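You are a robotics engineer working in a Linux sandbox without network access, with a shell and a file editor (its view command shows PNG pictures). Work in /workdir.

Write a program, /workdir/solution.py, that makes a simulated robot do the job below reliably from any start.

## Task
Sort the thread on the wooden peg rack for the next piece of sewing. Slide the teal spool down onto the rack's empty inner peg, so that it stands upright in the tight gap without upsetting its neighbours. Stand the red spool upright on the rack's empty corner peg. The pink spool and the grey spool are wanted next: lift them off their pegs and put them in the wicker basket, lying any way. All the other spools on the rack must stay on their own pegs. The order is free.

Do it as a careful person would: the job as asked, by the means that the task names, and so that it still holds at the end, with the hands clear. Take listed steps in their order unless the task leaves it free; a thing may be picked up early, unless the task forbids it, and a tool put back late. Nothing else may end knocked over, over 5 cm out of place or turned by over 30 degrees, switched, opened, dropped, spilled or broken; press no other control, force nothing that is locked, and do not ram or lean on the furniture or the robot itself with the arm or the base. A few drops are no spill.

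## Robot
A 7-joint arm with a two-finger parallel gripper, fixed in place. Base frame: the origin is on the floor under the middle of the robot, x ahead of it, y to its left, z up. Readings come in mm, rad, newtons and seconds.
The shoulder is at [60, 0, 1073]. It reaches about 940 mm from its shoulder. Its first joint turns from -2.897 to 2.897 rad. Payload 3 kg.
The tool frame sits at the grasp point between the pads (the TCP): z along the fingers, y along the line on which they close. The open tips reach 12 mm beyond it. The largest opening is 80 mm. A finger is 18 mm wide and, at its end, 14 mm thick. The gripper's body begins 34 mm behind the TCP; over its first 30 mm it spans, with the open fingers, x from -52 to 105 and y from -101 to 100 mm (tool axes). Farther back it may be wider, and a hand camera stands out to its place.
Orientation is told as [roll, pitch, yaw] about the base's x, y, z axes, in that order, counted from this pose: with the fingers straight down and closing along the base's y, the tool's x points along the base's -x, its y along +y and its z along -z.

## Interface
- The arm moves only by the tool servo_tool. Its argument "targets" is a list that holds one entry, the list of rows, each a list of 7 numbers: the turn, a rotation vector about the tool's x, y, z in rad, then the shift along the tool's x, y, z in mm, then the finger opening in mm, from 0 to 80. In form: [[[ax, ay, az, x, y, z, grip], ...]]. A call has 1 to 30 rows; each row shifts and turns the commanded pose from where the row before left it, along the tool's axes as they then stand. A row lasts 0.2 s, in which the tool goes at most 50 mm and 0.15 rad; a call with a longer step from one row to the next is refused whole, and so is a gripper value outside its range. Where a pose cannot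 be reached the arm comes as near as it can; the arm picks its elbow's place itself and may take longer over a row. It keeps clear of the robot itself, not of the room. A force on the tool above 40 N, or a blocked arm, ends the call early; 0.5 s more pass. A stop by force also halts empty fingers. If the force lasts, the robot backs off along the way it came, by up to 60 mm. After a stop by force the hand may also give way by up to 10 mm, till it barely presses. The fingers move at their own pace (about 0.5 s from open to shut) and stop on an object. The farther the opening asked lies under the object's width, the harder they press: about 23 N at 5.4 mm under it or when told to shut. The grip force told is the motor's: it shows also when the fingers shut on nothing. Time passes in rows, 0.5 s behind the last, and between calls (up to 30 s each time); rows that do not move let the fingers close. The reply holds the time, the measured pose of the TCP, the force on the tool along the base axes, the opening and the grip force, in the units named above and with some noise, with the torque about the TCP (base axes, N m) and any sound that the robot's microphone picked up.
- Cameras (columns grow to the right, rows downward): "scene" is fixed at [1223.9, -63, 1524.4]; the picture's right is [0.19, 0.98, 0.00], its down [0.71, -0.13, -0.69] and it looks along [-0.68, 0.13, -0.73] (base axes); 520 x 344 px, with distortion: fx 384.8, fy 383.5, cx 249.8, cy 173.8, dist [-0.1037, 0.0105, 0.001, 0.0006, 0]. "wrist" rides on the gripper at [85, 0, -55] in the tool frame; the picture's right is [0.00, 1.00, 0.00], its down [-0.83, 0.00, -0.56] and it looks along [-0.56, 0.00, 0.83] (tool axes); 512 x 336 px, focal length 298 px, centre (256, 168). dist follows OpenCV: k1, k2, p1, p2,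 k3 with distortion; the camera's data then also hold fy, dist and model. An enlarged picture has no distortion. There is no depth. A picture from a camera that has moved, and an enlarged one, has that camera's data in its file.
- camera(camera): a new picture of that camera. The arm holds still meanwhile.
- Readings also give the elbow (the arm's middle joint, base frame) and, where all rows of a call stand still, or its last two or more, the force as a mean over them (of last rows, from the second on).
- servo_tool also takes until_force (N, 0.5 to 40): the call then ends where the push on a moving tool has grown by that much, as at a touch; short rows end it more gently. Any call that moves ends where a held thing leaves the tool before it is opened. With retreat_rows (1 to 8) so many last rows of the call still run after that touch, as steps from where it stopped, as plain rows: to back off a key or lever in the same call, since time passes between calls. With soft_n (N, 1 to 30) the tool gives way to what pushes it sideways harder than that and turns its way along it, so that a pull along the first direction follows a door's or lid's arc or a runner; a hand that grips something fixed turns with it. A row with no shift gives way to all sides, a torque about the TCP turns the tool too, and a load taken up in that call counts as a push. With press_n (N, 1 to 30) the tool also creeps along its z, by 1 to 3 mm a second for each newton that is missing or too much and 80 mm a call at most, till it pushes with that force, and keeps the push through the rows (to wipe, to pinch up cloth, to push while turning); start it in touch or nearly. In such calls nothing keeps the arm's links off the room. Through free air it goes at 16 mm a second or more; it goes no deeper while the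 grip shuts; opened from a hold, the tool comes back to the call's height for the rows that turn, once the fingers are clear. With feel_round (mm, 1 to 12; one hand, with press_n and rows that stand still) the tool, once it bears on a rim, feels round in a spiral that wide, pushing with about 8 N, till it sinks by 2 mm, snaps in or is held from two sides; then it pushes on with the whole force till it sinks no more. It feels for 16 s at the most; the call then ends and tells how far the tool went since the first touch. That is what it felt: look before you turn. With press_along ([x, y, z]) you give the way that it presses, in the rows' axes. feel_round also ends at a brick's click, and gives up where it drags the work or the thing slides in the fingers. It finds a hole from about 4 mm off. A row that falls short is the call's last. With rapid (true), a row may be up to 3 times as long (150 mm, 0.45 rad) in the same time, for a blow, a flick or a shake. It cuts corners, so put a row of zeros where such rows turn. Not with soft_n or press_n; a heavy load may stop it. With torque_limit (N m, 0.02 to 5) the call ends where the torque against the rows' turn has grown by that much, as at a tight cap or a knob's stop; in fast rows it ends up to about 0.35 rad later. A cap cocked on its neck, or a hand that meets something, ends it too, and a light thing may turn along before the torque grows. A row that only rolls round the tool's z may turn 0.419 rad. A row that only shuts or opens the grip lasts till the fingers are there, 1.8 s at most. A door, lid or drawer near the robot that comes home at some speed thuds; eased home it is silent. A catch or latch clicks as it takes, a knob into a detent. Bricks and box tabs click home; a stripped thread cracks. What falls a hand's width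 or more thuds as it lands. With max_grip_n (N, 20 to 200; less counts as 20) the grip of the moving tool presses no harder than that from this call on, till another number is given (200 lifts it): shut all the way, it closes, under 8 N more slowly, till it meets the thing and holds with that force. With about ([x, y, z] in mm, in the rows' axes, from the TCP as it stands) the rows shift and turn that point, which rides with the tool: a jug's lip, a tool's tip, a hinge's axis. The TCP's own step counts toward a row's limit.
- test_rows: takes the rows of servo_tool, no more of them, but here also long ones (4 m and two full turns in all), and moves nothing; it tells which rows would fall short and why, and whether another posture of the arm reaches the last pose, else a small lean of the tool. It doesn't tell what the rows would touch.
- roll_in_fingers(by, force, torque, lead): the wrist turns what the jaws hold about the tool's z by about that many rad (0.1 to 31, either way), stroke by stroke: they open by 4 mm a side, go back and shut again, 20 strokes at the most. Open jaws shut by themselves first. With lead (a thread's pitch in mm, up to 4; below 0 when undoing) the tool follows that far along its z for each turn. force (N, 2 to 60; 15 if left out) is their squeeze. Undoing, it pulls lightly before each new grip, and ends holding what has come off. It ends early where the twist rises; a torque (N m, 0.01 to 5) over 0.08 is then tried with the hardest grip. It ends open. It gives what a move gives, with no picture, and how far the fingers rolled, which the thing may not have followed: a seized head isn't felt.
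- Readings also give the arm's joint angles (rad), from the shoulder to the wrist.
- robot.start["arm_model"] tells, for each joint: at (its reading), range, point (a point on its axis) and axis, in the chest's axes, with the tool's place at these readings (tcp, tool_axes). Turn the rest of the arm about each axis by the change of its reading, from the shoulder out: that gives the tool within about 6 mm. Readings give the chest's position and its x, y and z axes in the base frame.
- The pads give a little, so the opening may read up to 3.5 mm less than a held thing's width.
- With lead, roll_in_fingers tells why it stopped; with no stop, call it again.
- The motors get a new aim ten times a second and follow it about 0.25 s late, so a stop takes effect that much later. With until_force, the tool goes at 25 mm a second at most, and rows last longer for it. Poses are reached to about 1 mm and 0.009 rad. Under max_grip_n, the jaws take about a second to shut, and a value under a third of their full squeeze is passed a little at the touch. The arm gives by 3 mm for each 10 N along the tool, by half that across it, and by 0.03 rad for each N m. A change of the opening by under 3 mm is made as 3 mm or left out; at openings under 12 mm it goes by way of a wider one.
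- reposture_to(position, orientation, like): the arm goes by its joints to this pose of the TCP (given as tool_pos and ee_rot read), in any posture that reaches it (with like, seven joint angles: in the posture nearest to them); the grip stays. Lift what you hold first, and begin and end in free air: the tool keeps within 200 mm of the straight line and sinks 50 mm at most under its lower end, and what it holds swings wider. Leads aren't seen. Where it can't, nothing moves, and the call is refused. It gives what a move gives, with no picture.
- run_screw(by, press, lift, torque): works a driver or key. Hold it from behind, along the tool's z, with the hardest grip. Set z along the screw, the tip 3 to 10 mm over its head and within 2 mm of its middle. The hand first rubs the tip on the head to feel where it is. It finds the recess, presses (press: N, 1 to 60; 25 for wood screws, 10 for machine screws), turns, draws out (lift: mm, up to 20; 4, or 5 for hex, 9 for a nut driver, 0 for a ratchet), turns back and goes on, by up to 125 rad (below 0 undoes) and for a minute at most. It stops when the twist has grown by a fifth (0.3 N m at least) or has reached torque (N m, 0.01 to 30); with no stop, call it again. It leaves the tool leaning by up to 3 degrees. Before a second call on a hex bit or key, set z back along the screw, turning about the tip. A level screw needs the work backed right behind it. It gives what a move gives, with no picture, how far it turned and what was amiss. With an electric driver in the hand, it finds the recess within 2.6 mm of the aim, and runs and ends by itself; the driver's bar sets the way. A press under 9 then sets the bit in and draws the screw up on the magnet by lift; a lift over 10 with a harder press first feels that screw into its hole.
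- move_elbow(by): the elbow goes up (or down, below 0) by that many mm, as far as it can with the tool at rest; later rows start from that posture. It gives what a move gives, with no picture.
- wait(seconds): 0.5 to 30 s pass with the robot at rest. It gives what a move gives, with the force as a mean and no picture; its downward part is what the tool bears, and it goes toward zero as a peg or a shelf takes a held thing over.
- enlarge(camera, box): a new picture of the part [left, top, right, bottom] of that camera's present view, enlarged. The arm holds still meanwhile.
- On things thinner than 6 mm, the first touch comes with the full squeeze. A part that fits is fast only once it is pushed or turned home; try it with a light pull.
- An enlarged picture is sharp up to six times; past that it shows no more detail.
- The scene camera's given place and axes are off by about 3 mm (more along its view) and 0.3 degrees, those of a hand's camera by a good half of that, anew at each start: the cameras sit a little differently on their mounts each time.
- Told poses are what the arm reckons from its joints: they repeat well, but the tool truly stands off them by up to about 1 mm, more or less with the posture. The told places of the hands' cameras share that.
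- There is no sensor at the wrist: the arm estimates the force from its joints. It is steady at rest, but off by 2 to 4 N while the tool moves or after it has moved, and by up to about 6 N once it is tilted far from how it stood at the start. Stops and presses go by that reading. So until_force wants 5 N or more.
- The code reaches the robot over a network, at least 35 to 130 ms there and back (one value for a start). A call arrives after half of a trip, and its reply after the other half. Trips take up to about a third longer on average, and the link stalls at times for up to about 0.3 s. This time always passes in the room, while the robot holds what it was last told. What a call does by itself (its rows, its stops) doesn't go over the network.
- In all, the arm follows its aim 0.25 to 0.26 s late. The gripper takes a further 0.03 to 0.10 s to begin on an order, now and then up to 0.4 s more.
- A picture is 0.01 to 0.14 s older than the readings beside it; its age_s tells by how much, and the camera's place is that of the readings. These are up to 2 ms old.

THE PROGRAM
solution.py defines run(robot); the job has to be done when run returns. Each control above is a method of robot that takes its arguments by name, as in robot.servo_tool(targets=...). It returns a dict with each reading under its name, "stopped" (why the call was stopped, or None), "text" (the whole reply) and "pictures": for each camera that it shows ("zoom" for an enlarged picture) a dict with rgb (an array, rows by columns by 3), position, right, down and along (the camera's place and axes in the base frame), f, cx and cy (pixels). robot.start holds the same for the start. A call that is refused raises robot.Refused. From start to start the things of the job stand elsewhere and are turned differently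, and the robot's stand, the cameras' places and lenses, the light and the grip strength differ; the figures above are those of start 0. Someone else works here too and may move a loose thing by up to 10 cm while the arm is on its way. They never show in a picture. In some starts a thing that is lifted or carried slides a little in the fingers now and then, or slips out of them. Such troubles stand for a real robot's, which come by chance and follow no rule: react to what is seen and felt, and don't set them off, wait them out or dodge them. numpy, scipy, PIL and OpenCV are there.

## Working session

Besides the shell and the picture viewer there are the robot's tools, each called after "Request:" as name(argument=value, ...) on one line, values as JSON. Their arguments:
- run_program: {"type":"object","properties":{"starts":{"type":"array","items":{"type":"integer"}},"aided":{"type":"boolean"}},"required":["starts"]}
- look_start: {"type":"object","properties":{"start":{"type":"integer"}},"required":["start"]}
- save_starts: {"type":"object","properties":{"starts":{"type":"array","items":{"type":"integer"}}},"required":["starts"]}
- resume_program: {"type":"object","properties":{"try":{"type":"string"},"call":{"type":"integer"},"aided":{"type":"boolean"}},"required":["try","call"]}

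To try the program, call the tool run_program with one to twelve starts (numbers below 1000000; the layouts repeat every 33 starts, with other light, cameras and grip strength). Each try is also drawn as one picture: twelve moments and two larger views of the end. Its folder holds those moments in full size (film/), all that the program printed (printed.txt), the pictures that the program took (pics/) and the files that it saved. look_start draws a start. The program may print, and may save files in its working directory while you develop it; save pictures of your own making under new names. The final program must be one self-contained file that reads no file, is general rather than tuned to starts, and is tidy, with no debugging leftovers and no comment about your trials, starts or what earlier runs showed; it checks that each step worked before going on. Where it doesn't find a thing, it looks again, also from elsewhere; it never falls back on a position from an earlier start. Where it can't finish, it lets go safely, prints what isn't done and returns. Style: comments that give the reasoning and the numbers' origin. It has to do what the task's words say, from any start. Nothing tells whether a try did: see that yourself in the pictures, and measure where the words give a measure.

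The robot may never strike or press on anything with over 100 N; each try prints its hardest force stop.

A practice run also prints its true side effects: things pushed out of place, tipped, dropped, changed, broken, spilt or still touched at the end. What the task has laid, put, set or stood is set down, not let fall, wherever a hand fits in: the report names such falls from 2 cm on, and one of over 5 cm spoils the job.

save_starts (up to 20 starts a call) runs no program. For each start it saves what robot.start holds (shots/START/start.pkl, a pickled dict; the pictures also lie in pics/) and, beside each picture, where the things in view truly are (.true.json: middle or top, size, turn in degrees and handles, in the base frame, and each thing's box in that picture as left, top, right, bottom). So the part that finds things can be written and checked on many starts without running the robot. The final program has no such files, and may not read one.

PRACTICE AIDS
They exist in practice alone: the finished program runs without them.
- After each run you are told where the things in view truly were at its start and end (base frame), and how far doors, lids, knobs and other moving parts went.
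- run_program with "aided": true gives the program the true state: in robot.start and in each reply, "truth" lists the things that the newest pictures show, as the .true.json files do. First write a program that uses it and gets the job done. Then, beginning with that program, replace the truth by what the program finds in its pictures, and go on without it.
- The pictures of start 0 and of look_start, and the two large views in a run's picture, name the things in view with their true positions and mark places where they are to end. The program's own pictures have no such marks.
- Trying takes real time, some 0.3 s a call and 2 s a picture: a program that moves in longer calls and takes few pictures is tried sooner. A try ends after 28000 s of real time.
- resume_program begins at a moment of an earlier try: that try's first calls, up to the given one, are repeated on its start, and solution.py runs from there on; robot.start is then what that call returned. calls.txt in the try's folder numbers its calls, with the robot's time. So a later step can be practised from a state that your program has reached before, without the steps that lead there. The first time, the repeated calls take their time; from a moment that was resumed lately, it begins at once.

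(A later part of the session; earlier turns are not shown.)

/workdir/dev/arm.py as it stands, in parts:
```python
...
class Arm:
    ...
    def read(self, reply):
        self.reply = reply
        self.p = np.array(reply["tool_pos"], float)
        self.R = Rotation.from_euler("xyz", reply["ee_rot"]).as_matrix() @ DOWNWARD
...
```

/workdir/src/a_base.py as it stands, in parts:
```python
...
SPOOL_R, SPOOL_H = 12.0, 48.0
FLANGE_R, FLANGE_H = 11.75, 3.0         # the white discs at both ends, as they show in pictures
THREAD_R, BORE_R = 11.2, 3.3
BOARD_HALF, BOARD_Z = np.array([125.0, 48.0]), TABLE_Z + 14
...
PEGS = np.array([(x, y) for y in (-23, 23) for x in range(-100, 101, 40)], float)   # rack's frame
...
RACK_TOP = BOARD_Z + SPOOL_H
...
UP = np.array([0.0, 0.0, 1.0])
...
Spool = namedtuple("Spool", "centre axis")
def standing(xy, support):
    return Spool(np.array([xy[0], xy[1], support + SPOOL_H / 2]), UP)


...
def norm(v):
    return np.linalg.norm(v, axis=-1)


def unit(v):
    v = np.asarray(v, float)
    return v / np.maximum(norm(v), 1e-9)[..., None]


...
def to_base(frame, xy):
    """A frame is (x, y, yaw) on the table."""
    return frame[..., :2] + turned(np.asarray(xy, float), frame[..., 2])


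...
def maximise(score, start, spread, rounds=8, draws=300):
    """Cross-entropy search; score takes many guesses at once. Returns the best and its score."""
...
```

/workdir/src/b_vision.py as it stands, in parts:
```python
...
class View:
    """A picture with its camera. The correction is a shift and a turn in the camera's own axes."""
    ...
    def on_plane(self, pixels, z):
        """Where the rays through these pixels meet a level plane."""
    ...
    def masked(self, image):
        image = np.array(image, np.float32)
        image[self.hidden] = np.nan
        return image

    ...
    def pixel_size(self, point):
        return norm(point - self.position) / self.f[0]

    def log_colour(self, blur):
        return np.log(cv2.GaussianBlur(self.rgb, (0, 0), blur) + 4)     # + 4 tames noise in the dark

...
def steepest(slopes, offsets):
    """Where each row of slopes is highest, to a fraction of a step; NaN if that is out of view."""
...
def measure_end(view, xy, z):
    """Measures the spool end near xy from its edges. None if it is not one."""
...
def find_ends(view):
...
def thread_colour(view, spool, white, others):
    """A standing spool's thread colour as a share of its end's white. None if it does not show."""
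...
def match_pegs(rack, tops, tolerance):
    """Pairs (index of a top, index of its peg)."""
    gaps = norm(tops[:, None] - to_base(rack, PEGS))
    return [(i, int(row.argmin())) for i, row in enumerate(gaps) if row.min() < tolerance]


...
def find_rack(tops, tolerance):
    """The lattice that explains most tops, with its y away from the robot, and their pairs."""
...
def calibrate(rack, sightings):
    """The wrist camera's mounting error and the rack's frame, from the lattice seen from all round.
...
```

```bash
cd /workdir && cat src/b_vision.py
```

```text
# ------------------------------------------------------------------------------------------------
# Pictures
# ------------------------------------------------------------------------------------------------
class View:
    """A picture with its camera. The correction is a shift and a turn in the camera's own axes."""

    def __init__(self, picture, correction=np.zeros(6)):
        self.rgb = np.asarray(picture["rgb"], np.float32)
        self.light = (self.rgb.min(axis=2) + self.rgb.mean(axis=2)) / 2    # high only for white
        self.size = np.array(self.rgb.shape[1::-1])
        self.hidden = np.zeros(self.light.shape, bool)
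        self.f = np.array([picture["f"], picture.get("fy", picture["f"])], float)
        self.c = np.array([picture["cx"], picture["cy"]], float) - 0.5     # to pixel indices
        self.dist = None if picture.get("dist") is None else np.array(picture["dist"], float)
        u, _, vt = np.linalg.svd(np.array([picture[k] for k in ("right", "down", "along")]).T)
        self.told = np.array(picture["position"], float), u @ vt
        self.correct(correction)

    def correct(self, correction):
        position, axes = self.told
        self.position = position + axes @ correction[:3]
        self.axes = axes @ Rotation.from_rotvec(correction[3:6]).as_matrix()

    def project(self, points):
        q = (points - self.position) @ self.axes
        x, y = (q[..., i] / np.maximum(q[..., 2], 1e-3) for i in (0, 1))
        if self.dist is not None:
            k1, k2, p1, p2, k3 = self.dist
            r2 = np.minimum(x * x + y * y, 1.5)     # the lens model folds back far outside the view
            gain = 1 + r2 * (k1 + r2 * (k2 + r2 * k3))
            x, y = (x * gain + 2 * p1 * x * y + p2 * (r2 + 2 * x * x),
                    y * gain + p1 * (r2 + 2 * y * y) + 2 * p2 * x * y)
        return np.clip(np.stack([x, y], -1) * self.f + self.c, -9999, 9999)

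    def on_plane(self, pixels, z):
        """Where the rays through these pixels meet a level plane."""
        pixels = np.asarray(pixels, float)
        n = (pixels.reshape(-1, 2) - self.c) / self.f
        if self.dist is not None:
            n = cv2.undistortPoints(n[:, None], np.eye(3), self.dist)[:, 0]
        rays = np.c_[n, np.ones(len(n))] @ self.axes.T
        reach = (z - self.position[2]) / np.minimum(rays[:, 2:], -0.05)
        return (self.position + rays * reach)[:, :2].reshape(pixels.shape)

    def sample(self, points, image):
        """The image's values at these points; NaN outside the picture."""
        uv = self.project(points).astype(np.float32)
        shape = uv.shape[:-1]
        uv = uv.reshape(-1, shape[-1], 2)
        values = cv2.remap(image, uv[..., 0], uv[..., 1], cv2.INTER_LINEAR,
                           borderMode=cv2.BORDER_CONSTANT, borderValue=(np.nan,) * 4)
        return values.reshape(shape + image.shape[2:])

    def hide(self, points):
        """Marks the part of the picture that a convex thing with these points covers."""
        mask = self.hidden.astype(np.uint8)
        hull = cv2.convexHull(self.project(points).astype(np.int32))
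        cv2.fillConvexPoly(mask, hull, 1)
        cv2.polylines(mask, [hull], True, 1, int(0.08 * self.f[0]))   # 4 mm more, at the fingers
        self.hidden = mask > 0

    def masked(self, image):
        image = np.array(image, np.float32)
        image[self.hidden] = np.nan
        return image

    def sees(self, points):
        return np.isfinite(self.sample(np.atleast_2d(points), self.masked(self.light)))

    def pixel_size(self, point):
        return norm(point - self.position) / self.f[0]

    def log_colour(self, blur):
        return np.log(cv2.GaussianBlur(self.rgb, (0, 0), blur) + 4)     # + 4 tames noise in the dark

    def plan_grid(self, z, step):
        """Points on a level plane that cover the picture, as far as the arm could reach."""
        edge = np.stack(np.meshgrid(*(np.linspace(0, n - 1, 5) for n in self.size)), -1)
        xy = np.clip(self.on_plane(edge, z).reshape(-1, 2), -1050, 1050)
        axes = (np.arange(low, high + step, step) for low, high in zip(xy.min(0), xy.max(0)))
        return at_height(np.stack(np.meshgrid(*axes), -1), z)


def peaks(score, least, spacing, most):
    """Indices of the highest local maxima of a map."""
    found = (score == cv2.dilate(score, np.ones((spacing, spacing)))) & (score > least)
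    return sorted(zip(*np.nonzero(found)), key=lambda index: -score[index])[:most]


# ------------------------------------------------------------------------------------------------
# Standing spools: a white disc with a dark bore
# ------------------------------------------------------------------------------------------------
# pixel: the bore's middle; z: the height at which the disc has its true size; white: its colour
End = namedtuple("End", "pixel z white")


def end_candidates(view, z):
    """Places on a level plane that look like a white ring, darker inside and around."""
    step = 1.5
    grid = view.plan_grid(z, step)
    plan = view.sample(grid, view.light)
    radius = np.hypot(*np.mgrid[-12:13, -12:13]) * step

    def ring(inner, outer):
        kernel = np.clip(np.minimum(outer - radius, radius - inner) / step + 0.5, 0, 1)
        return cv2.filter2D(np.nan_to_num(plan), -1, kernel / kernel.sum())

    bore, face, around = ring(-step, 2.5), ring(5.5, 10), ring(13.5, 16.5)
    score = np.minimum(face - bore, 1.5 * (face - around)) / (face + 20) * np.isfinite(plan)
    found = peaks(score, 0.1, 9, 60)
    return np.array([grid[index][:2] for index in found]).reshape(-1, 2)


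def steepest(slopes, offsets):
    """Where each row of slopes is highest, to a fraction of a step; NaN if that is out of view."""
    rows = np.arange(len(slopes))
    index = np.clip(np.nan_to_num(slopes, nan=np.inf).argmax(1), 1, len(offsets) - 2)
    a, b, c = (slopes[rows, index + k] for k in (-1, 0, 1))
    fraction = np.clip(0.5 * (a - c) / np.minimum(a - 2 * b + c, -1e-6), -1, 1)
    return offsets[index] + fraction * (offsets[1] - offsets[0])


def fit_circle(points, noise):
    """The middle of a circle through the points, and the share of them that lie on it."""
    circle, weights = np.r_[points.mean(0), BORE_R], np.ones(len(points))
    for _ in range(8):
        slope = np.c_[unit(points - circle[:2]), np.ones(len(points))] * weights[:, None]
        miss = norm(points - circle[:2]) - circle[2]
        circle += np.linalg.lstsq(slope, miss * weights, rcond=None)[0]
        miss = norm(points - circle[:2]) - circle[2]
        weights = 1 / (1 + (miss / noise) ** 2)
    return circle[:2], np.mean(np.abs(miss) < 2 * noise)


def measure_end(view, xy, z):
    """Measures the spool end near xy from its edges. None if it is not one."""
    spokes = flat(np.linspace(0, 2 * np.pi, 48, endpoint=False))[:, :2]
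    radii = np.arange(0, 17, 0.1)
    near_bore, near_rim = (radii > 1.2) & (radii < 5.8), (radii > 9) & (radii < 15.5)
    pixel_size = view.pixel_size(at_height(xy, z))
    centre = xy
    for _ in range(3):
        points = at_height(centre + spokes[:, None] * radii[:, None], z)
        profiles = view.sample(points, view.light)
        if np.isnan(profiles[:, radii < 7.5]).any():
            return None
        slopes = ndimage.gaussian_filter1d(profiles, max(6 * pixel_size, 1.5), axis=1, order=1)
        edge = centre + spokes * steepest(slopes[:, near_bore], radii[near_bore])[:, None]
        centre, roundness = fit_circle(edge, max(0.15, 0.3 * pixel_size))
        if norm(centre - xy) > 4:
            return None
    on_face = (radii > 5.5) & (radii < 9.5)
    face = np.nanmedian(profiles[:, on_face], axis=1)
    # Toward the camera the flange's own side hides the disc's edge, so the far side is measured.
    far_side = spokes @ unit(centre - view.position[:2]) > -0.2
    rim = steepest(-slopes[:, near_rim], radii[near_rim])[far_side]
    rim = rim[np.isfinite(rim)]
    if roundness < 0.7 or len(rim) < 8:
        return None
    dark_bore = profiles[:, radii < 2].mean() < 0.72 * np.median(face)
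    even_face = np.percentile(face, 15) > 0.65 * np.median(face)
    round_rim = np.mean(np.abs(rim - np.median(rim)) < max(0.6, 0.6 * pixel_size)) > 0.55
    if not (dark_bore and even_face and round_rim):
        return None
    true_z = view.position[2] - (view.position[2] - z) * FLANGE_R / np.median(rim)
    white = np.nanmedian(view.sample(points[:, on_face], view.rgb), axis=(0, 1))
    return End(view.project(at_height(centre, z)), true_z, white)


def find_ends(view):
    z = RACK_TOP - 7        # halfway between the tops of spools on the table and on the rack
    ends = []
    for xy in end_candidates(view, z):
        end = measure_end(view, xy, z)
        if end and all(norm(end.pixel - other.pixel) > 3 for other in ends):
            ends.append(end)
    return ends


def thread_colour(view, spool, white, others):
    """A standing spool's thread colour as a share of its end's white. None if it does not show."""
    top = spool.centre + UP * SPOOL_H / 2
    sight = view.position - top
    if norm(sight[:2]) < 0.25 * sight[2]:       # from straight above the thread is a glossy sliver
        return None
    # The upper part of the thread is the least shaded by neighbours.
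    angle, depth = np.meshgrid(np.arctan2(sight[1], sight[0]) + np.linspace(-0.7, 0.7, 7),
                               np.linspace(9, 22, 6))
    points = (top + THREAD_R * flat(angle) - UP * depth[..., None]).reshape(-1, 3)
    clear = view.sees(points)
    rays = points[:, None] + unit(view.position - points)[:, None] * np.arange(4, 70, 4)[:, None]
    for other in others:
        if norm(other.centre - spool.centre) > SPOOL_R:
            clear &= outside_spool(rays, other).min(1) > 1.5
    if clear.sum() < 10:
        return None
    return np.median(view.sample(points[clear], view.rgb), axis=0) / white


def colour_gap(colour, name):
    """The angle in RGB between a colour and a named thread's."""
    return np.arccos(np.clip(unit(colour) @ unit(THREADS[name]), -1, 1))


# ------------------------------------------------------------------------------------------------
# The rack: a lattice of spool ends
# ------------------------------------------------------------------------------------------------
def match_pegs(rack, tops, tolerance):
    """Pairs (index of a top, index of its peg)."""
    gaps = norm(tops[:, None] - to_base(rack, PEGS))
    return [(i, int(row.argmin())) for i, row in enumerate(gaps) if row.min() < tolerance]


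def align_rack(rack, tops, pairs):
    """The rack's frame fitted to the paired tops; the old yaw counts as much as a 20 mm lever."""
    seen, pegs = tops[[i for i, _ in pairs]], PEGS[[peg for _, peg in pairs]]
    a, b = turned(pegs - pegs.mean(0), rack[2]), seen - seen.mean(0)
    yaw = rack[2] + np.arctan2(np.sum(a[:, 0] * b[:, 1] - a[:, 1] * b[:, 0]), np.sum(a * b) + 400)
    return np.r_[seen.mean(0) - turned(pegs.mean(0), yaw), yaw]


def find_rack(tops, tolerance):
    """The lattice that explains most tops, with its y away from the robot, and their pairs."""
    best, best_score = None, 0
    for i, j in zip(*np.nonzero(np.abs(norm(tops[:, None] - tops) - 80) < tolerance)):
        yaw = np.arctan2(*(tops[j] - tops[i])[::-1])       # two tops, two pegs apart in one row
        if flat(yaw + np.pi / 2)[:2] @ tops[i] < 0:
            continue
        racks = np.c_[tops[i] - turned(PEGS, yaw), np.full(len(PEGS), yaw)]
        gaps = norm(to_base(racks[:, None], PEGS)[:, :, None] - tops).min(2)
        scores = np.clip(1 - (gaps / (1.5 * tolerance)) ** 2, 0, None).sum(1)
        if scores.max() > best_score:
            best, best_score = racks[scores.argmax()], scores.max()
    if best_score < 5:      # fewer than half of the spools could be a chance pattern
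        return None, []
    best = align_rack(best, tops, match_pegs(best, tops, 1.5 * tolerance))
    return best, match_pegs(best, tops, tolerance)


def calibrate(rack, sightings):
    """The wrist camera's mounting error and the rack's frame, from the lattice seen from all round.

    A sighting is (view, pixels of bores, their pegs). Each view may also be off by itself, since
    the arm's told pose is off by up to a millimetre, depending on its posture.
    """
    def misses(x):
        errors = [x[:3] / 2.5, x[3:6] / 0.004, x[9:] / 0.5]       # the stated tolerances
        for (view, pixels, pegs), shift in zip(sightings, x[9:].reshape(-1, 3)):
            view.correct(x[:6])
            seen = view.on_plane(pixels, RACK_TOP + shift[2]) + shift[:2]
            errors.append((seen - to_base(x[6:9], PEGS[pegs])).ravel() / 0.2)
        return np.concatenate(errors)

    start = np.r_[np.zeros(6), rack, np.zeros(3 * len(sightings))]
    x = least_squares(misses, start, x_scale="jac", loss="soft_l1", f_scale=2.0).x
    misses(x)       # leaves the views corrected
    return x[:6], x[6:9]


# ------------------------------------------------------------------------------------------------
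# The basket: warm in colour against the blue table, and rough against the brown floor
# ------------------------------------------------------------------------------------------------
def warmth(view, blur):
    colour = view.log_colour(blur)
    return colour[..., 0] - colour[..., 2]


def spot_basket(view):
    """The basket's rough frame, searched for all over a picture. None if it is not in it."""
    step = 6.0
    grid = view.plan_grid(BASKET_RIM - 25, step)     # a side view shows the walls as well as the rim
    fine, coarse = (view.log_colour(blur)[..., 0] for blur in (0.7, 2.5))
    roughness = cv2.GaussianBlur(np.minimum(np.abs(fine - coarse), 0.12), (0, 0), 2.5)
    warm = warmth(view, 2.0)
    warm -= np.percentile(warm, 5)      # the table is the coolest large thing, whatever the cast
    wicker = np.clip((warm - 0.3) / 0.25, 0, 1) * np.clip((roughness - 0.015) / 0.025, 0, 1)
    plan = np.nan_to_num(view.sample(grid, view.masked(wicker)), nan=0.25)
    offsets = np.stack(np.meshgrid(*[np.arange(-38, 39) * step] * 2), -1)
    best, best_score = None, 0.35
    for yaw in np.radians(np.arange(0, 180, 6)):
        out = outside_box(turned(offsets, -yaw), BASKET_HALF, BASKET_CORNER)
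        inside, around = out < 0, (out > 10) & (out < 40)
        score = cv2.filter2D(plan, -1, inside / inside.sum() - 0.7 * around / around.sum(),
                             borderType=cv2.BORDER_CONSTANT)
        index = np.unravel_index(score.argmax(), score.shape)
        if score[index] > best_score:
            best, best_score = np.r_[grid[index][:2], yaw], score[index]
    return best


def rim_outline():
    """Points along the straight parts of the rim's outer edge, and their outward normals."""
    points, normals = [], []
    for axis in (0, 1):
        extent = BASKET_HALF[1 - axis] - BASKET_CORNER
        for sign in (-1, 1):
            for along in np.arange(-extent, extent + 1, 7):
                points.append(np.roll([sign * BASKET_HALF[axis], along], axis))
                normals.append(np.roll([sign, 0.0], axis))
    return np.array(points), np.array(normals)


def fit_basket(view, basket):
    """Fits the rim's outline in a picture from above. None unless it shows well on three sides."""
    points, normals = rim_outline()
    z = BASKET_RIM - BASKET_WALL / 2
    for reach, spread in ((16, (20, 20, 0.12)), (8, (6, 6, 0.04)), (3, (2, 2, 0.01))):
        blur = max(0.4 * reach / view.pixel_size(at_height(basket, z)), 0.8)
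        image = view.masked(warmth(view, blur))

        def contrast(frames):
            inner, outer = (view.sample(at_height(to_base(frames[:, None], points + k * normals), z),
                                        image) for k in (-reach, reach))
            return np.clip(inner - outer, -0.1, 0.4)

        # Points out of view count as a weak edge, so the fit neither seeks nor shuns them.
        basket, _ = maximise(lambda frames: np.nan_to_num(contrast(frames), nan=0.12).mean(1),
                             basket, spread, rounds=6)
    sharp = np.nan_to_num(contrast(basket[None])[0]) > 0.1
    sides = sum(np.sum(sharp[(normals == n).all(1)]) >= 7 for n in np.unique(normals, axis=0))
    return basket if sides >= 3 else None
```

```bash
cd /workdir && cat dev/t3.py dev/arm.py dev/base.py dev/show.py
```

```text
import sys,pickle,time,json
exec(open('src/a_base.py').read()+open('src/b_vision.py').read())
np.set_printoptions(precision=1,suppress=True,linewidth=200)
LAY=json.load(open('dev/layouts.json'))
def err(f,xy,yaw): return None if f is None else np.r_[f[:2]-xy[:2],np.degrees(wrap(2*(f[2]-yaw))/2)].round(1).tolist()
for s in range(33):
    d=pickle.load(open(f'shots/{s}/start.pkl','rb')); lay=LAY[str(s)]; v=View(d['pictures']['scene'])
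    t=time.time(); c=end_candidates(v,RACK_TOP); r,p=find_rack(c,5); t1=time.time(); b=spot_basket(v); t2=time.time()
    print(s,len(c),len(p),err(r,lay['rack'],lay['yaw']),'B',err(b,lay['basket'],np.radians(lay['byaw'])),end=' || ' if s%2==0 else '\n')
print(t1-t,t2-t1)
for s in range(4):
    L=pickle.load(open(f'runs/007_start{s}/log.pkl','rb')); lay=LAY[str(s)]; S=[]
    for e in L[:3]:
        v=View(e['pic']); E=find_ends(v); tops=v.on_plane([x.pixel for x in E],RACK_TOP)
        if e['tag']=='survey': r,p=find_rack(tops,3)
        p=match_pegs(r,tops,7); S.append((v,np.array([E[i].pixel for i,_ in p]),[k for _,k in p]))
        print(e['tag'],len(E),len(p),np.array([E[i].z for i,_ in p])-812)
    cor,r=calibrate(r,S); print('cal',cor[:3],np.degrees(cor[3:]).round(2).tolist(),err(r,lay['rack'],lay['yaw']))
    for v,px,pg in S:
        e=v.on_plane(px,RACK_TOP)-to_base(r,PEGS[pg]); print('   res',e.mean(0).round(2).tolist(),e.std(0).round(2).tolist(),end='')
    print()
    for e in L:
        if e['tag'] in('pink basket high','pink basket','grey basket high','grey basket'):
            v=View(e['pic'],cor); t=time.time(); b=fit_basket(v,np.r_[np.array(lay['basket'][:2])+[15,-12],np.radians(lay['byaw']+6)]); print('  B',err(b,lay['basket'],np.radians(lay['byaw'])),end='')
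    print(time.time()-t)
NOTES=[]
def note(*a): NOTES.append(' '.join(map(str,a)))
SHOULDER = np.array([60.0, 0.0, 1073.0])
UP = np.array([0.0, 0.0, 1.0])
DOWNWARD = np.diag([-1.0, 1.0, -1.0])

def tool_axes(heading, lean):
    out = np.array([np.cos(heading), np.sin(heading), 0.0])
    x = out * np.cos(lean) + UP * np.sin(lean)
    z = out * np.sin(lean) - UP * np.cos(lean)
    return np.column_stack([x, np.cross(z, x), z])

def bearing(p):
    return np.arctan2(p[1] - SHOULDER[1], p[0] - SHOULDER[0])

def unwound(heading, p):
    return bearing(p) + (heading - bearing(p) - np.radians(45)) % (2 * np.pi) + np.radians(45)

class Arm:
    def __init__(self, robot):
        self.robot = robot
        self.read(robot.start)
        self.aim_p, self.aim_R = self.p.copy(), self.R.copy()
        self.grip = 80.0
    def read(self, reply):
        self.reply = reply
        self.p = np.array(reply["tool_pos"], float)
        self.R = Rotation.from_euler("xyz", reply["ee_rot"]).as_matrix() @ DOWNWARD
    def send(self, poses, **options):
        rows, p, R = [], self.aim_p, self.aim_R
        for q, S in poses:
            rows.append([*Rotation.from_matrix(R.T @ S).as_rotvec().tolist(), *(R.T @ (q - p)).tolist(), float(self.grip)])
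            p, R = q, S
        self.read(self.robot.servo_tool(targets=[rows], **options))
        if self.reply["stopped"]:
            p, R = self.p.copy(), self.R.copy()
        self.aim_p, self.aim_R = p, R
        r=self.reply
        note('   mv',r['t'],r['tool_pos'],np.round(self.p-poses[-1][0],1),np.round(Rotation.from_matrix(self.R@poses[-1][1].T).as_rotvec(),3),'F',r['force'],'g',r['grip_width'],r['grip_force'],r['stopped'] or '',[l for l in r['text'].split('\n') if 'sound' in l or 'heard' in l])
        return self.reply["stopped"]
    def move(self, p, heading, lean=0.0, step=30.0, **options):
        p = np.array(p, float)
        p0, R0 = self.aim_p, self.aim_R
        h0 = unwound(np.arctan2(R0[0, 1], -R0[1, 1]), p0)
        l0 = np.arctan2(R0[2, 0], -R0[2, 2])
        h1 = unwound(heading, p)
        n = int(max(np.linalg.norm(p - p0) / step, np.hypot(h1 - h0, lean - l0) / 0.12)) + 1
        poses = [(p0 + (p - p0) * t, tool_axes(h0 + (h1 - h0) * t, l0 + (lean - l0) * t)) for t in np.arange(1, n + 1) / n]
        for i in range(0, n, 30):
            if self.send(poses[i:i + 30], **options):
                break
        return self.reply["stopped"]
    def jaws(self, width):
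        self.grip = width
        self.send([(self.aim_p, self.aim_R)])
import pickle
def run(robot):
    log=[]
    try: job(robot,log)
    finally: pickle.dump(log,open('log.pkl','wb')); open('notes.txt','w').write('\n'.join(NOTES))
def job(robot,log):
    arm=Arm(robot)
    def shot(tag,cam='wrist',box=None):
        r=robot.camera(camera=cam) if box is None else robot.enlarge(camera=cam,box=box)
        p=list(r['pictures'].values())[0]
        log.append(dict(tag=tag,pic=p,truth=r['truth'],p=arm.p,R=arm.R,grip=arm.reply['grip_width']))
        return View(p),r['truth']
    def things(t): return t['things'] if isinstance(t,dict) else t
    T=things(robot.start['truth'])
    sp=[x for x in T if x['name']=='thread spool']
    loose=[np.array(x['centre'][:2]) for x in sp if x['centre'][2]<778]
    pink=[x for x in sp if x['centre'][2]>785][0]
    yaw=np.radians(pink['yaw']+120)
    Q=np.array([[np.cos(yaw),-np.sin(yaw)],[np.sin(yaw),np.cos(yaw)]])
    c=np.array(pink['centre'][:2])-Q@[-100,-23]
    at=lambda x,y: c+Q@[x,y]
    def nearest(t,xy,lo,hi):
        s=[np.array(x['centre']) for x in things(t) if x['name']=='thread spool' and lo<x['centre'][2]<hi]
        return min(s,key=lambda q:np.hypot(*(q[:2]-xy)))[:2] if s else xy
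    arm.move([*at(0,-90),1050],yaw-np.pi/2); shot('survey')
    arm.move([*at(0,-40),960],yaw-np.pi/2); shot('front')
    arm.move([*at(-20,0),960],yaw); shot('side')
    HB=[156,150,356,336]
    def pick(xy,top,name,width):
        for k in range(4):
            lean=np.radians(12) if np.hypot(xy[0]-60,xy[1])>775 else 0.
            arm.grip=width
            arm.move([*xy,top+100],yaw,lean); v,t=shot(name+' high'); new=nearest(t,xy,top-27,top-21)
            if np.hypot(*(new-xy))>5: print('MOVED',xy,new)
            xy=new
            arm.move([*xy,top+35],yaw,lean); v,t=shot(name+' low'); new=nearest(t,xy,top-27,top-21)
            if np.hypot(*(new-xy))>5: print('MOVED low',xy,new); xy=new; continue
            arm.move([*xy,top-4],yaw,lean,step=6,until_force=8)
            arm.jaws(0); shot(name+' gripped',box=HB)
            arm.move([*xy,890],yaw,lean,step=15); shot(name+' lifted',box=HB)
            if arm.reply['grip_width']>15: return lean
            print('LOST at lift',name); shot('lost','scene')
        return None
    for name,xy,peg in (('teal',loose[0],at(20,-23)),('red',loose[1],at(-100,23))):
        lean=pick(xy,798,name,50)
        if lean is None: continue
        arm.move([*peg,885],yaw,lean,step=25)
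        v,t=shot(name+' hover'); shot(name+' hover z',box=HB)
        if arm.reply['grip_width']<15: print('LOST carry',name); shot('lost','scene'); continue
        arm.move([*peg,852],yaw,lean,step=8); shot(name+' near',box=HB)
        arm.move([*peg,803],yaw,lean,step=3,until_force=6)
        if arm.p[2]>830 and arm.reply['grip_width']>15:
            print('MISS',name); shot(name+' miss',box=HB)
            arm.send([(arm.aim_p,arm.aim_R)]*3,press_n=6,feel_round=3,press_along=(arm.R.T@-UP).tolist()); print(arm.reply['text'].split('\n')[-2:])
            if arm.p[2]>812: arm.move([*arm.p[:2],803],yaw,lean,step=3,until_force=6)
        shot(name+' down',box=HB)
        arm.jaws(32); arm.move([*arm.p[:2],890],yaw,lean,step=15); shot(name+' after')
    for name,xy,spot in (('pink',at(-100,-23),(25,38)),('grey',at(100,-23),(-30,-40))):
        if pick(xy,812,name,32) is None: continue
        arm.move([*xy,940],yaw)
        v,t=shot(name+' scene','scene')
        b=[x for x in things(t) if x['name']=='sewing basket'][0]
        by=yaw+(np.radians(b['yaw'])-yaw+np.pi/2)%np.pi-np.pi/2
        B=np.array([[np.cos(by),-np.sin(by)],[np.sin(by),np.cos(by)]])
        q=np.array(b['centre'][:2])+B@spot; h=by-np.pi/2*np.sign(spot[1])
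        arm.move([*q,1050],h); shot(name+' basket high')
        arm.move([*q,940],h); shot(name+' basket'); shot(name+' basket z',box=HB)
        if arm.reply['grip_width']<15: print('LOST carry',name); shot('lost','scene'); continue
        arm.move([*q,875],h)
        arm.move([*q,795],h,step=5,until_force=6); shot(name+' down',box=HB)
        arm.jaws(34); arm.move([*q,940],h,step=15); shot(name+' after')
    shot('end','scene')
import pickle,sys,cv2,numpy as np,re
# usage: show.py cols scale regex run...
cols=int(sys.argv[1]); sc=float(sys.argv[2]); pat=sys.argv[3]
ims=[]
for run in sys.argv[4:]:
    for i,e in enumerate(pickle.load(open(f'runs/{run}/log.pkl','rb'))):
        if 'pic' in e and re.search(pat,'%d:%s'%(i,e['tag'])):
            im=e['pic']['rgb'][:,:,::-1]
            k=min(520/im.shape[1],344/im.shape[0]); im=cv2.resize(im,None,fx=k,fy=k,interpolation=cv2.INTER_AREA)
            o=np.zeros((346,522,3),np.uint8); o[:im.shape[0],:im.shape[1]]=im[:346,:522]
            o=cv2.resize(o,None,fx=sc,fy=sc,interpolation=cv2.INTER_AREA)
            cv2.putText(o,'%s %d %s'%(run[-3:],i,e['tag']),(3,14),0,0.45,(0,255,255),1); ims.append(o)
print(len(ims))
while len(ims)%cols: ims.append(ims[0]*0)
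cv2.imwrite('dev/t.png',np.vstack([np.hstack(ims[i:i+cols]) for i in range(0,len(ims),cols)]))
```

View /workdir/start0/pics/000_scene.png

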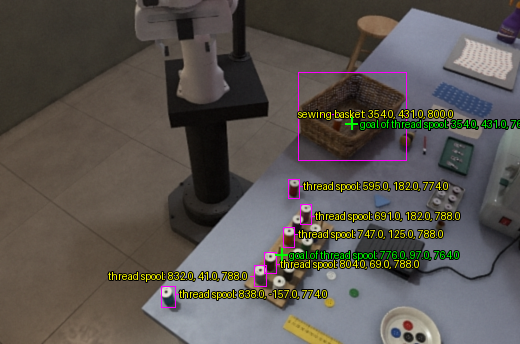

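```bash
cd /workdir && python3 - <<'E'
import re
s=open('src/b_vision.py').read()
s=s.replace('''        edge = centre + spokes * steepest(slopes[:, near_bore], radii[near_bore])[:, None]
        centre, roundness''','''        edge = centre + spokes * steepest(slopes[:, near_bore], radii[near_bore])[:, None]
        if np.isnan(edge).any():
            return None
        centre, roundness''')
s=s.replace('''        if np.isnan(profiles[:, radii < 7.5]).any():
            return None
''','')
open('src/b_vision.py','w').write(s)
E
python3 dev/t3.py 2>&1 | tail -30; python3 dev/show.py 4 0.75 '^(0|1|2|3|4|5|6|7|8|9|10|11):' 007_start1
```

```text
22 60 10 [2.4, -3.3, -0.0] B [-1.8, -3.0, 0.0] || 23 60 10 [-8.4, 0.6, 0.3] B [0.9, -10.5, 6.0]
24 60 10 [0.5, 0.1, -0.1] B [-16.0, -8.0, 2.0] || 25 60 10 [4.7, -0.1, -0.0] B [56.0, 6.2, -6.0]
26 60 10 [1.2, -3.3, -0.2] B [45.0, -59.4, 0.0] || 27 60 10 [2.9, -3.8, -0.2] B [-7.4, 1.8, 6.0]
28 60 10 [3.3, -2.1, -0.0] B [-15.0, 11.0, -1.0] || 29 60 0 None B [-0.1, -12.0, -3.0]
30 60 10 [6.5, 1.8, -0.0] B [13.0, -6.0, -3.0] || 31 60 9 [-0.9, -3.1, -0.2] B [5.7, -2.0, 0.0]
32 60 10 [-5.2, -0.8, 0.0] B [25.5, -33.9, 3.0] || 0.22320032119750977 0.09817743301391602
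survey 13 10 [ 0.5 -0.9  0.9 -0.6 -5.6  2.3 -2.7 -0.2 -0.1 -3.6]
front 10 10 [-3.6 -1.2 -1.3 -2.6 -0.3 -4.4 -3.9  0.8 -2.1 -2.3]
side 8 6 [ 0.7 -0.8  0.5 -0.  -3.8 -2. ]
cal [-1.4 -0.8 -1.1] [-0.04, -0.1, -0.06] [1.1, 1.5, -0.1]
   res [-0.08, -0.15] [0.09, 0.11]   res [-0.03, 0.06] [0.07, 0.05]   res [-0.15, 0.07] [0.09, 0.08]
  B [4.5, 3.7, -0.2]  B None  B [-0.5, 1.3, 0.2]  B None0.07651901245117188
survey 13 10 [12.   4.5  5.8  5.7  5.5 10.4  5.   7.3  6.3  2.1]
front 10 10 [-0.4 -0.5  1.   2.6  2.1 -1.   0.9 -1.3  2.5  0.2]
side 9 6 [ 0.4  2.7  3.2 -0.2  2.7 -1.8]
cal [ 1.  1. -0.] [0.15, 0.07, 0.01] [0.2, -1.1, 0.2]
   res [0.22, 0.05] [0.08, 0.08]   res [-0.21, -0.04] [0.05, 0.06]   res [0.06, -0.01] [0.04, 0.04]
  B [1.1, 1.0, 0.3]  B None  B [-1.3, -3.0, 0.4]  B None0.08814573287963867
survey 12 10 [3.3 2.9 0.2 1.4 5.  1.4 0.4 1.9 2.1 0.3]
front 10 10 [-1.9 -1.1  0.7  1.8 -1.1  0.5  0.1 -1.7 -1.2 -1.6]
side 9 6 [ 1.4  1.   0.2 -0.6  1.6 -0. ]
cal [0.9 1.5 2.7] [0.01, 0.11, 0.08] [0.5, -1.4, 0.1]
   res [-0.03, -0.02] [0.05, 0.03]   res [0.04, 0.07] [0.06, 0.05]   res [0.13, -0.03] [0.03, 0.06]
  B [3.6, 1.9, -0.7]  B None  B [0.5, -3.8, 0.1]  B None0.09191250801086426
survey 13 10 [2.6 2.  0.8 5.8 0.3 6.9 1.3 2.3 4.6 2.2]
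front 11 10 [-0.5 -0.2 -1.6 -0.2  0.5  1.4 -0.7 -0.6 -0.1  0.5]
side 8 6 [ 3.1  0.3 -1.1  2.1  3.3 -2.8]
cal [-0.1  0.2  0.9] [-0.07, -0.02, 0.01] [0.2, 0.5, 0.3]
   res [-0.09, -0.2] [0.03, 0.04]   res [0.07, 0.16] [0.03, 0.05]   res [-0.02, 0.01] [0.06, 0.02]
  B [0.2, 3.6, 0.3]  B None  B [-0.2, -3.6, 1.0]  B None0.07935810089111328
12
```

View /workdir/dev/t.png

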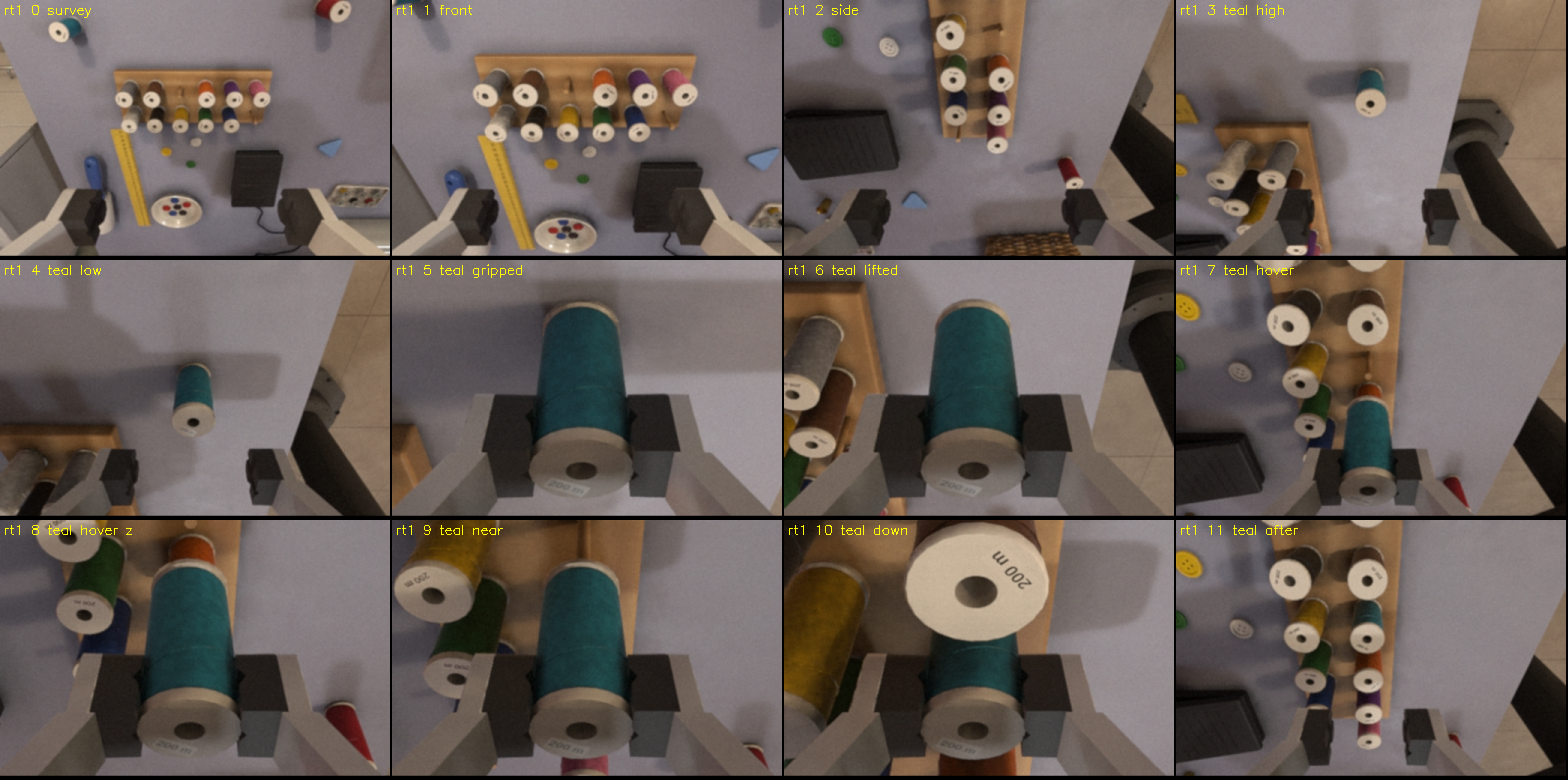

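```bash
cd /workdir && cat > src/c_fit.py <<'E'
# ------------------------------------------------------------------------------------------------
# A spool in any pose, held or fallen: fitted by the outline of its thread
# ------------------------------------------------------------------------------------------------
# colour: the thread's, as a share of white; white: a spool's end as the wrist camera sees it
Thread = namedtuple("Thread", "colour white")


def likeness(view, thread, blur):
    """Near 1 where the picture has this thread's colour. Shade and gloss may change it somewhat."""
    gap = view.log_colour(blur) - np.log(thread.colour * thread.white + 4)
    brightness = gap.mean(2)
    hue = norm(gap - brightness[..., None]) / (0.06 + 0.5 * np.std(np.log(thread.colour)))
    return view.masked(np.exp(-0.5 * (hue ** 2 + (brightness / 0.9) ** 2)))


class Outline:
    """Scores spool poses in a picture, from 0 to 1, by the contrast `reach` mm across their edges."""

    def __init__(self, view, thread, place, reach):
        blur = max(0.6 * reach / view.pixel_size(place), 0.6)
        self.view, self.reach = view, reach
        self.like = cv2.GaussianBlur(likeness(view, thread, 0.7), (0, 0), blur)
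        self.light = view.masked(np.log(cv2.GaussianBlur(view.light, (0, 0), blur) + 4))

    def __call__(self, centres, axes):
        centres, axes = centres[:, None], axes[:, None]
        sight = self.view.position - centres
        side = unit(np.cross(axes, sight))
        front = np.cross(side, axes)
        near_end = np.sign(np.sum(sight * axes, -1))

        def sample(image, along, angle, radius):
            spokes = front * np.cos(angle)[..., None] + side * np.sin(angle)[..., None]
            points = centres + axes * np.asarray(along)[..., None] + spokes * radius
            return self.view.sample(points, image)

        def step_up(outer, inner):
            return np.tanh(2 * (sample(self.light, *outer) - sample(self.light, *inner)))

        reach, half = self.reach, SPOOL_H / 2 - FLANGE_H
        along = np.tile(np.linspace(-18, 18, 7), 2)
        tangent = np.arccos(THREAD_R / np.maximum(np.sum(sight * front, -1), THREAD_R))
        edge = tangent * np.repeat([-1, 1], 7)
        terms = [sample(self.like, along, edge, THREAD_R - reach)
                 - sample(self.like, along, edge, THREAD_R + reach)]
        arc, ring = np.linspace(-1.1, 1.1, 7), np.linspace(0, 2 * np.pi, 8, endpoint=False)
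        # The near flange overhangs the thread; at the far one the thread's own end shows.
        for end, radius in ((near_end, FLANGE_R), (-near_end, THREAD_R)):
            inner, outer = ((end * (half + k), arc, radius) for k in (-reach, reach))
            terms.append((step_up(outer, inner) + sample(self.like, *inner)
                          - sample(self.like, *outer)) / 2)
        face = near_end * SPOOL_H / 2
        bore = step_up((face, ring, BORE_R + reach), (face, ring, max(BORE_R - reach, 0)))
        terms.append(0.5 * bore)
        # What is hidden counts as a weak edge, so that the fit neither seeks nor shuns it.
        return np.nan_to_num(np.concatenate(terms, 1), nan=0.2).mean(1)


def fit_spool(views, thread, spool, stages, penalty=None):
    """Refines a pose in stages of (reach, spread of the centre, spread of the axis)."""
    for reach, shift, tilt in stages:
        outlines = [Outline(view, thread, spool.centre, reach) for view in views]
        across = np.linalg.svd(spool.axis[None])[2][1:]

        def poses(x):
            return spool.centre + x[..., :3], unit(spool.axis + x[..., 3:] @ across)

        def score(x):
            match = np.mean([outline(*poses(x)) for outline in outlines], 0)
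            return match - penalty(*poses(x)) if penalty else match

        best, quality = maximise(score, np.zeros(5), [shift] * 3 + [tilt] * 2, rounds=10)
        spool = Spool(*poses(best))
    return spool, quality
E
cat > dev/t4.py <<'E'
import sys,pickle,time,json
exec(''.join(open('src/'+f).read() for f in ('a_base.py','b_vision.py','c_fit.py')))
np.set_printoptions(precision=2,suppress=True,linewidth=200)
LAY=json.load(open('dev/layouts.json'))
def things(t): return t['things'] if isinstance(t,dict) else t
PEG={'pink':0,'grey':5}
def setup(s,L):
    lay=LAY[str(s)]; S=[]; V=[]
    for e in L[:3]:
        v=View(e['pic']); E=find_ends(v); tops=v.on_plane([x.pixel for x in E],RACK_TOP)
        if e['tag']=='survey': r,p=find_rack(tops,3)
        p=match_pegs(r,tops,7); S.append((v,np.array([E[i].pixel for i,_ in p]),[k for _,k in p])); V.append((v,E,p))
    cor,r=calibrate(r,S)
    white=np.median([E[i].white for v,E,p in V for i,_ in p],0)
    TH={}
    for n,k in PEG.items():
        v,E,p=V[1]; i=[i for i,q in p if q==k][0]
        TH[n]=Thread(thread_colour(v,standing(to_base(r,PEGS[k]),BOARD_Z),E[i].white,[]),white)
    for n in ('teal','red'):
        e=[e for e in L if e['tag']==n+' high'][0]; v=View(e['pic'],cor); E=find_ends(v)
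        x=min(E,key=lambda x:norm(v.on_plane(x.pixel,798)-e['p'][:2]))
        TH[n]=Thread(thread_colour(v,standing(v.on_plane(x.pixel,798),750),x.white,[]),white)
    return cor,r,TH
if __name__=='__main__':
  for s in range(4):
    L=pickle.load(open(f'runs/007_start{s}/log.pkl','rb')); cor,r,TH=setup(s,L)
    print('start',s,TH['teal'].white,{n:(100*t.colour).round().tolist() for n,t in TH.items()})
    for e in L:
        n,_,k=e['tag'].partition(' ')
        if k=='low':
            v=View(e['pic'],cor); z=798 if n in('teal','red') else 812
            x=measure_end(v,e['p'][:2],z); low=v.on_plane(x.pixel,z) if x else None
        if k in('gripped','lifted','hover z','basket z') and e['grip']>15:
            v=View(e['pic'],cor); t=time.time()
            sp,q=fit_spool([v],TH[n],Spool(e['p']-20*UP,UP),((1.5,3,.06),(0.5,1,.02)))
            tr=min([np.array(x['centre']) for x in things(e['truth']) if x['name']=='thread spool'] or [np.zeros(3)],key=lambda c:norm(c-sp.centre))
            R=e['R']
            print('  %-16s'%e['tag'],'top',(sp.centre+24*sp.axis-e['p'])@R,'bot',(sp.centre-24*sp.axis-e['p'])@R,'q %.2f'%q,'truth',((tr-e['p'])@R).round(1),'low',((np.r_[low,z]-e['p'])@R) if k=='gripped' and low is not None else '')
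print(time.time()-t if 't' in dir() else '')
E
python3 dev/t4.py
```

```text
start 0 [225.76 218.49 205.2 ] {'pink': [64.0, 37.0, 47.0], 'grey': [40.0, 39.0, 42.0], 'teal': [24.0, 43.0, 55.0], 'red': [80.0, 49.0, 61.0]}
  teal gripped     top [ 0.56 -1.53 -3.84] bot [-9.87 -1.39 43.02] q 0.37 truth [-3.7  0.9 20.7] low [-0.43 -1.58 -3.16]
  teal gripped     top [-5.05 -1.37 -0.35] bot [-14.04  -1.42  46.8 ] q 0.21 truth [-4.4  0.8 20.7] low [-1.49 -2.63 -3.17]
  teal lifted      top [-4.38 -1.52 -1.11] bot [-13.51  -1.48  46.02] q 0.21 truth [-4.5 -0.2 20.2] low 
  teal hover z     top [-3.56 -0.87 -2.11] bot [-12.9   -1.31  44.97] q 0.21 truth [-5.   0.6 20.7] low 
  pink gripped     top [-11.72  -1.74  -1.3 ] bot [-17.58  -1.35  46.34] q 0.23 truth [-1.1  0.2 17.7] low [-2.71 -2.13 -6.29]
  pink gripped     top [-10.18  -1.44   0.58] bot [-15.09  -1.24  48.33] q 0.23 truth [ 0.3  0.5 20. ] low [-2.15 -1.43 -3.99]
  pink lifted      top [-2.17 -1.4  -4.84] bot [-1.98 -1.45 43.16] q 0.41 truth [-0.9  0.9 20. ] low 
  pink basket z    top [-2.04  0.1  -4.88] bot [-2.01 -0.08 43.12] q 0.31 truth [-0.4 -1.2 20.4] low 
  grey gripped     top [-1.86 -1.14 -3.06] bot [-1.59 -1.01 44.94] q 0.33 truth [-0.2  0.6 21.1] low [-1.47 -2.47 -2.9 ]
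  grey lifted      top [-1.13 -1.66 -3.54] bot [-0.99 -1.97 44.46] q 0.36 truth [ 0.6  0.5 21.3] low 
start 1 [206.99 186.99 163.9 ] {'pink': [71.0, 39.0, 48.0], 'grey': [42.0, 42.0, 44.0], 'teal': [19.0, 36.0, 45.0], 'red': [46.0, 15.0, 18.0]}
  teal gripped     top [-0.65  1.07 -3.92] bot [-0.54  0.38 44.07] q 0.46 truth [ 0.2 -0.1 19.8] low 
  teal lifted      top [-0.84  0.92 -3.33] bot [-0.57  0.28 44.67] q 0.46 truth [ 0.5 -0.4 19.7] low 
  teal hover z     top [-0.69  0.43 -3.83] bot [-0.77 -0.2  44.17] q 0.49 truth [-0.3 -0.4 20. ] low 
  red gripped      top [ 0.15  1.19 -5.65] bot [-0.68  1.23 42.34] q 0.48 truth [-0.2  0.6 18. ] low [ 0.6  -0.19 -6.  ]
  red lifted       top [ 1.11  0.83 -6.48] bot [ 0.01  0.91 41.5 ] q 0.49 truth [ 0.5 -0.1 17.7] low 
  red hover z      top [ 1.04  1.45 -5.79] bot [ 0.06  1.35 42.2 ] q 0.51 truth [ 0.5 -0.1 17.9] low 
  pink gripped     top [-1.96  1.04 -2.83] bot [-2.76  2.48 45.14] q 0.25 truth [ 0.5 -0.1 19.6] low [ 0.4   0.43 -4.4 ]
  pink lifted      top [ 0.94  1.1  -4.51] bot [ 0.73  1.48 43.49] q 0.41 truth [ 1.  -0.  19.6] low 
  pink basket z    top [ 1.54 -0.36 -4.61] bot [ 1.48 -0.24 43.39] q 0.33 truth [ 0.7 -0.4 19.7] low 
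  grey gripped     top [-2.17  1.15 -5.04] bot [-1.35  0.81 42.95] q 0.33 truth [-0.9  0.3 18. ] low [-0.4  -2.47 -6.  ]
  grey lifted      top [-1.84  1.02 -5.55] bot [-1.27  0.44 42.44] q 0.33 truth [-1.1 -0.1 17.5] low 
  grey basket z    top [-3.29  0.42 -5.61] bot [-2.59 -0.07 42.38] q 0.24 truth [-0.9 -0.6 17.3] low 
start 2 [187.46 175.43 156.03] {'pink': [61.0, 34.0, 43.0], 'grey': [39.0, 40.0, 43.0], 'teal': [20.0, 39.0, 49.0], 'red': [45.0, 19.0, 23.0]}
  teal gripped     top [ 0.42 -0.1  -4.14] bot [ 0.1  -0.19 43.86] q 0.46 truth [-0.7 -0.1 19.8] low 
  teal lifted      top [ 0.1  -0.22 -3.59] bot [ 0.02 -0.15 44.41] q 0.46 truth [-0.4  0.  20. ] low 
  teal hover z     top [ 0.2   0.18 -3.53] bot [-0.08  0.14 44.46] q 0.49 truth [-0.6 -0.8 20. ] low 
  red gripped      top [ 2.84 -0.12 -5.46] bot [ 2.39  0.1  42.54] q 0.46 truth [ 1.4 -0.1 19.1] low 
  red lifted       top [ 3.19  0.21 -4.94] bot [ 5.86  0.55 42.99] q 0.44 truth [ 1.3 -0.4 19.6] low 
  red hover z      top [ 3.46 -0.1  -5.73] bot [ 2.74  0.01 42.26] q 0.42 truth [ 1.6 -0.2 19.4] low 
  pink gripped     top [ 0.62  0.29 -3.26] bot [ 0.52  1.15 44.73] q 0.29 truth [ 0.7 -0.3 19.6] low [ 2.37  0.04 -4.4 ]
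  pink lifted      top [ 2.66 -0.09 -4.68] bot [ 2.48 -0.19 43.32] q 0.44 truth [ 0.7 -0.4 19.8] low 
  pink basket z    top [ 1.73 -1.55 -5.53] bot [ 1.42 -1.76 42.47] q 0.37 truth [ 1.5  0.1 18.7] low 
  grey gripped     top [ 0.9  -0.04 -5.65] bot [ 1.32  0.78 42.34] q 0.34 truth [ 0.7  0.1 17.7] low [ 1.77  0.44 -6.31]
  grey lifted      top [ 1.56 -0.23 -6.52] bot [ 1.65  0.1  41.48] q 0.38 truth [ 0.9 -0.6 17.4] low 
  grey basket z    top [-0.57  0.9  -6.09] bot [-0.28  0.88 41.91] q 0.27 truth [ 0.1 -0.1 17.6] low 
start 3 [193.53 180.43 171.94] {'pink': [63.0, 35.0, 44.0], 'grey': [41.0, 42.0, 46.0], 'teal': [18.0, 35.0, 44.0], 'red': [38.0, 14.0, 17.0]}
  teal gripped     top [-0.11 -0.84 -4.34] bot [-0.41 -0.91 43.66] q 0.48 truth [ 0.4 -0.4 19.6] low [ 0.55  0.02 -4.4 ]
  teal lifted      top [ 0.2  -0.39 -4.49] bot [-0.11 -0.34 43.51] q 0.49 truth [ 0.3  0.3 19. ] low 
  teal hover z     top [ 0.16 -0.65 -4.78] bot [-0.14 -0.63 43.21] q 0.51 truth [ 0.1 -0.3 19. ] low 
  red gripped      top [-0.37 -0.59 -3.55] bot [-0.4  -1.08 44.45] q 0.48 truth [ 0.6  0.2 20.1] low [ 0.55 -0.3  -3.9 ]
  red lifted       top [ 0.76 -0.68 -4.45] bot [ 0.21 -1.07 43.54] q 0.48 truth [ 0.4 -0.6 20.2] low 
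  red hover z      top [ 0.68 -0.57 -4.35] bot [-0.07 -1.08 43.64] q 0.48 truth [-0.3 -0.2 20.5] low 
  pink gripped     top [-3.04 -0.85 -1.66] bot [-5.64  0.72 46.25] q 0.27 truth [ 0.8  0.  19.8] low [ 1.05 -0.85 -4.2 ]
  pink gripped     top [-5.16 -0.69 -0.71] bot [-8.54  0.24 47.17] q 0.24 truth [-0.2 -0.4 20.2] low [-0.15 -0.43 -3.8 ]
  pink lifted      top [ 0.42 -0.79 -4.49] bot [ 0.09 -1.3  43.5 ] q 0.40 truth [ 0.  -1.  19.9] low 
  pink basket z    top [ 2.36 -1.08 -3.03] bot [ 0.48 -1.08 44.93] q 0.37 truth [-0.9 -0.4 24.2] low 
  grey gripped     top [-1.84 -1.04 -4.61] bot [-1.06 -0.66 43.38] q 0.32 truth [-0.3 -0.6 18.2] low [-0.1 -0.  -5.8]
  grey lifted      top [-1.01 -1.1  -5.22] bot [-0.54 -1.22 42.78] q 0.34 truth [-0.4  0.5 18.1] low 
  grey basket z    top [-0.95  0.53 -5.14] bot [-0.89  0.3  42.86] q 0.27 truth [-0.   0.  18.3] low 
0.08411908149719238
```

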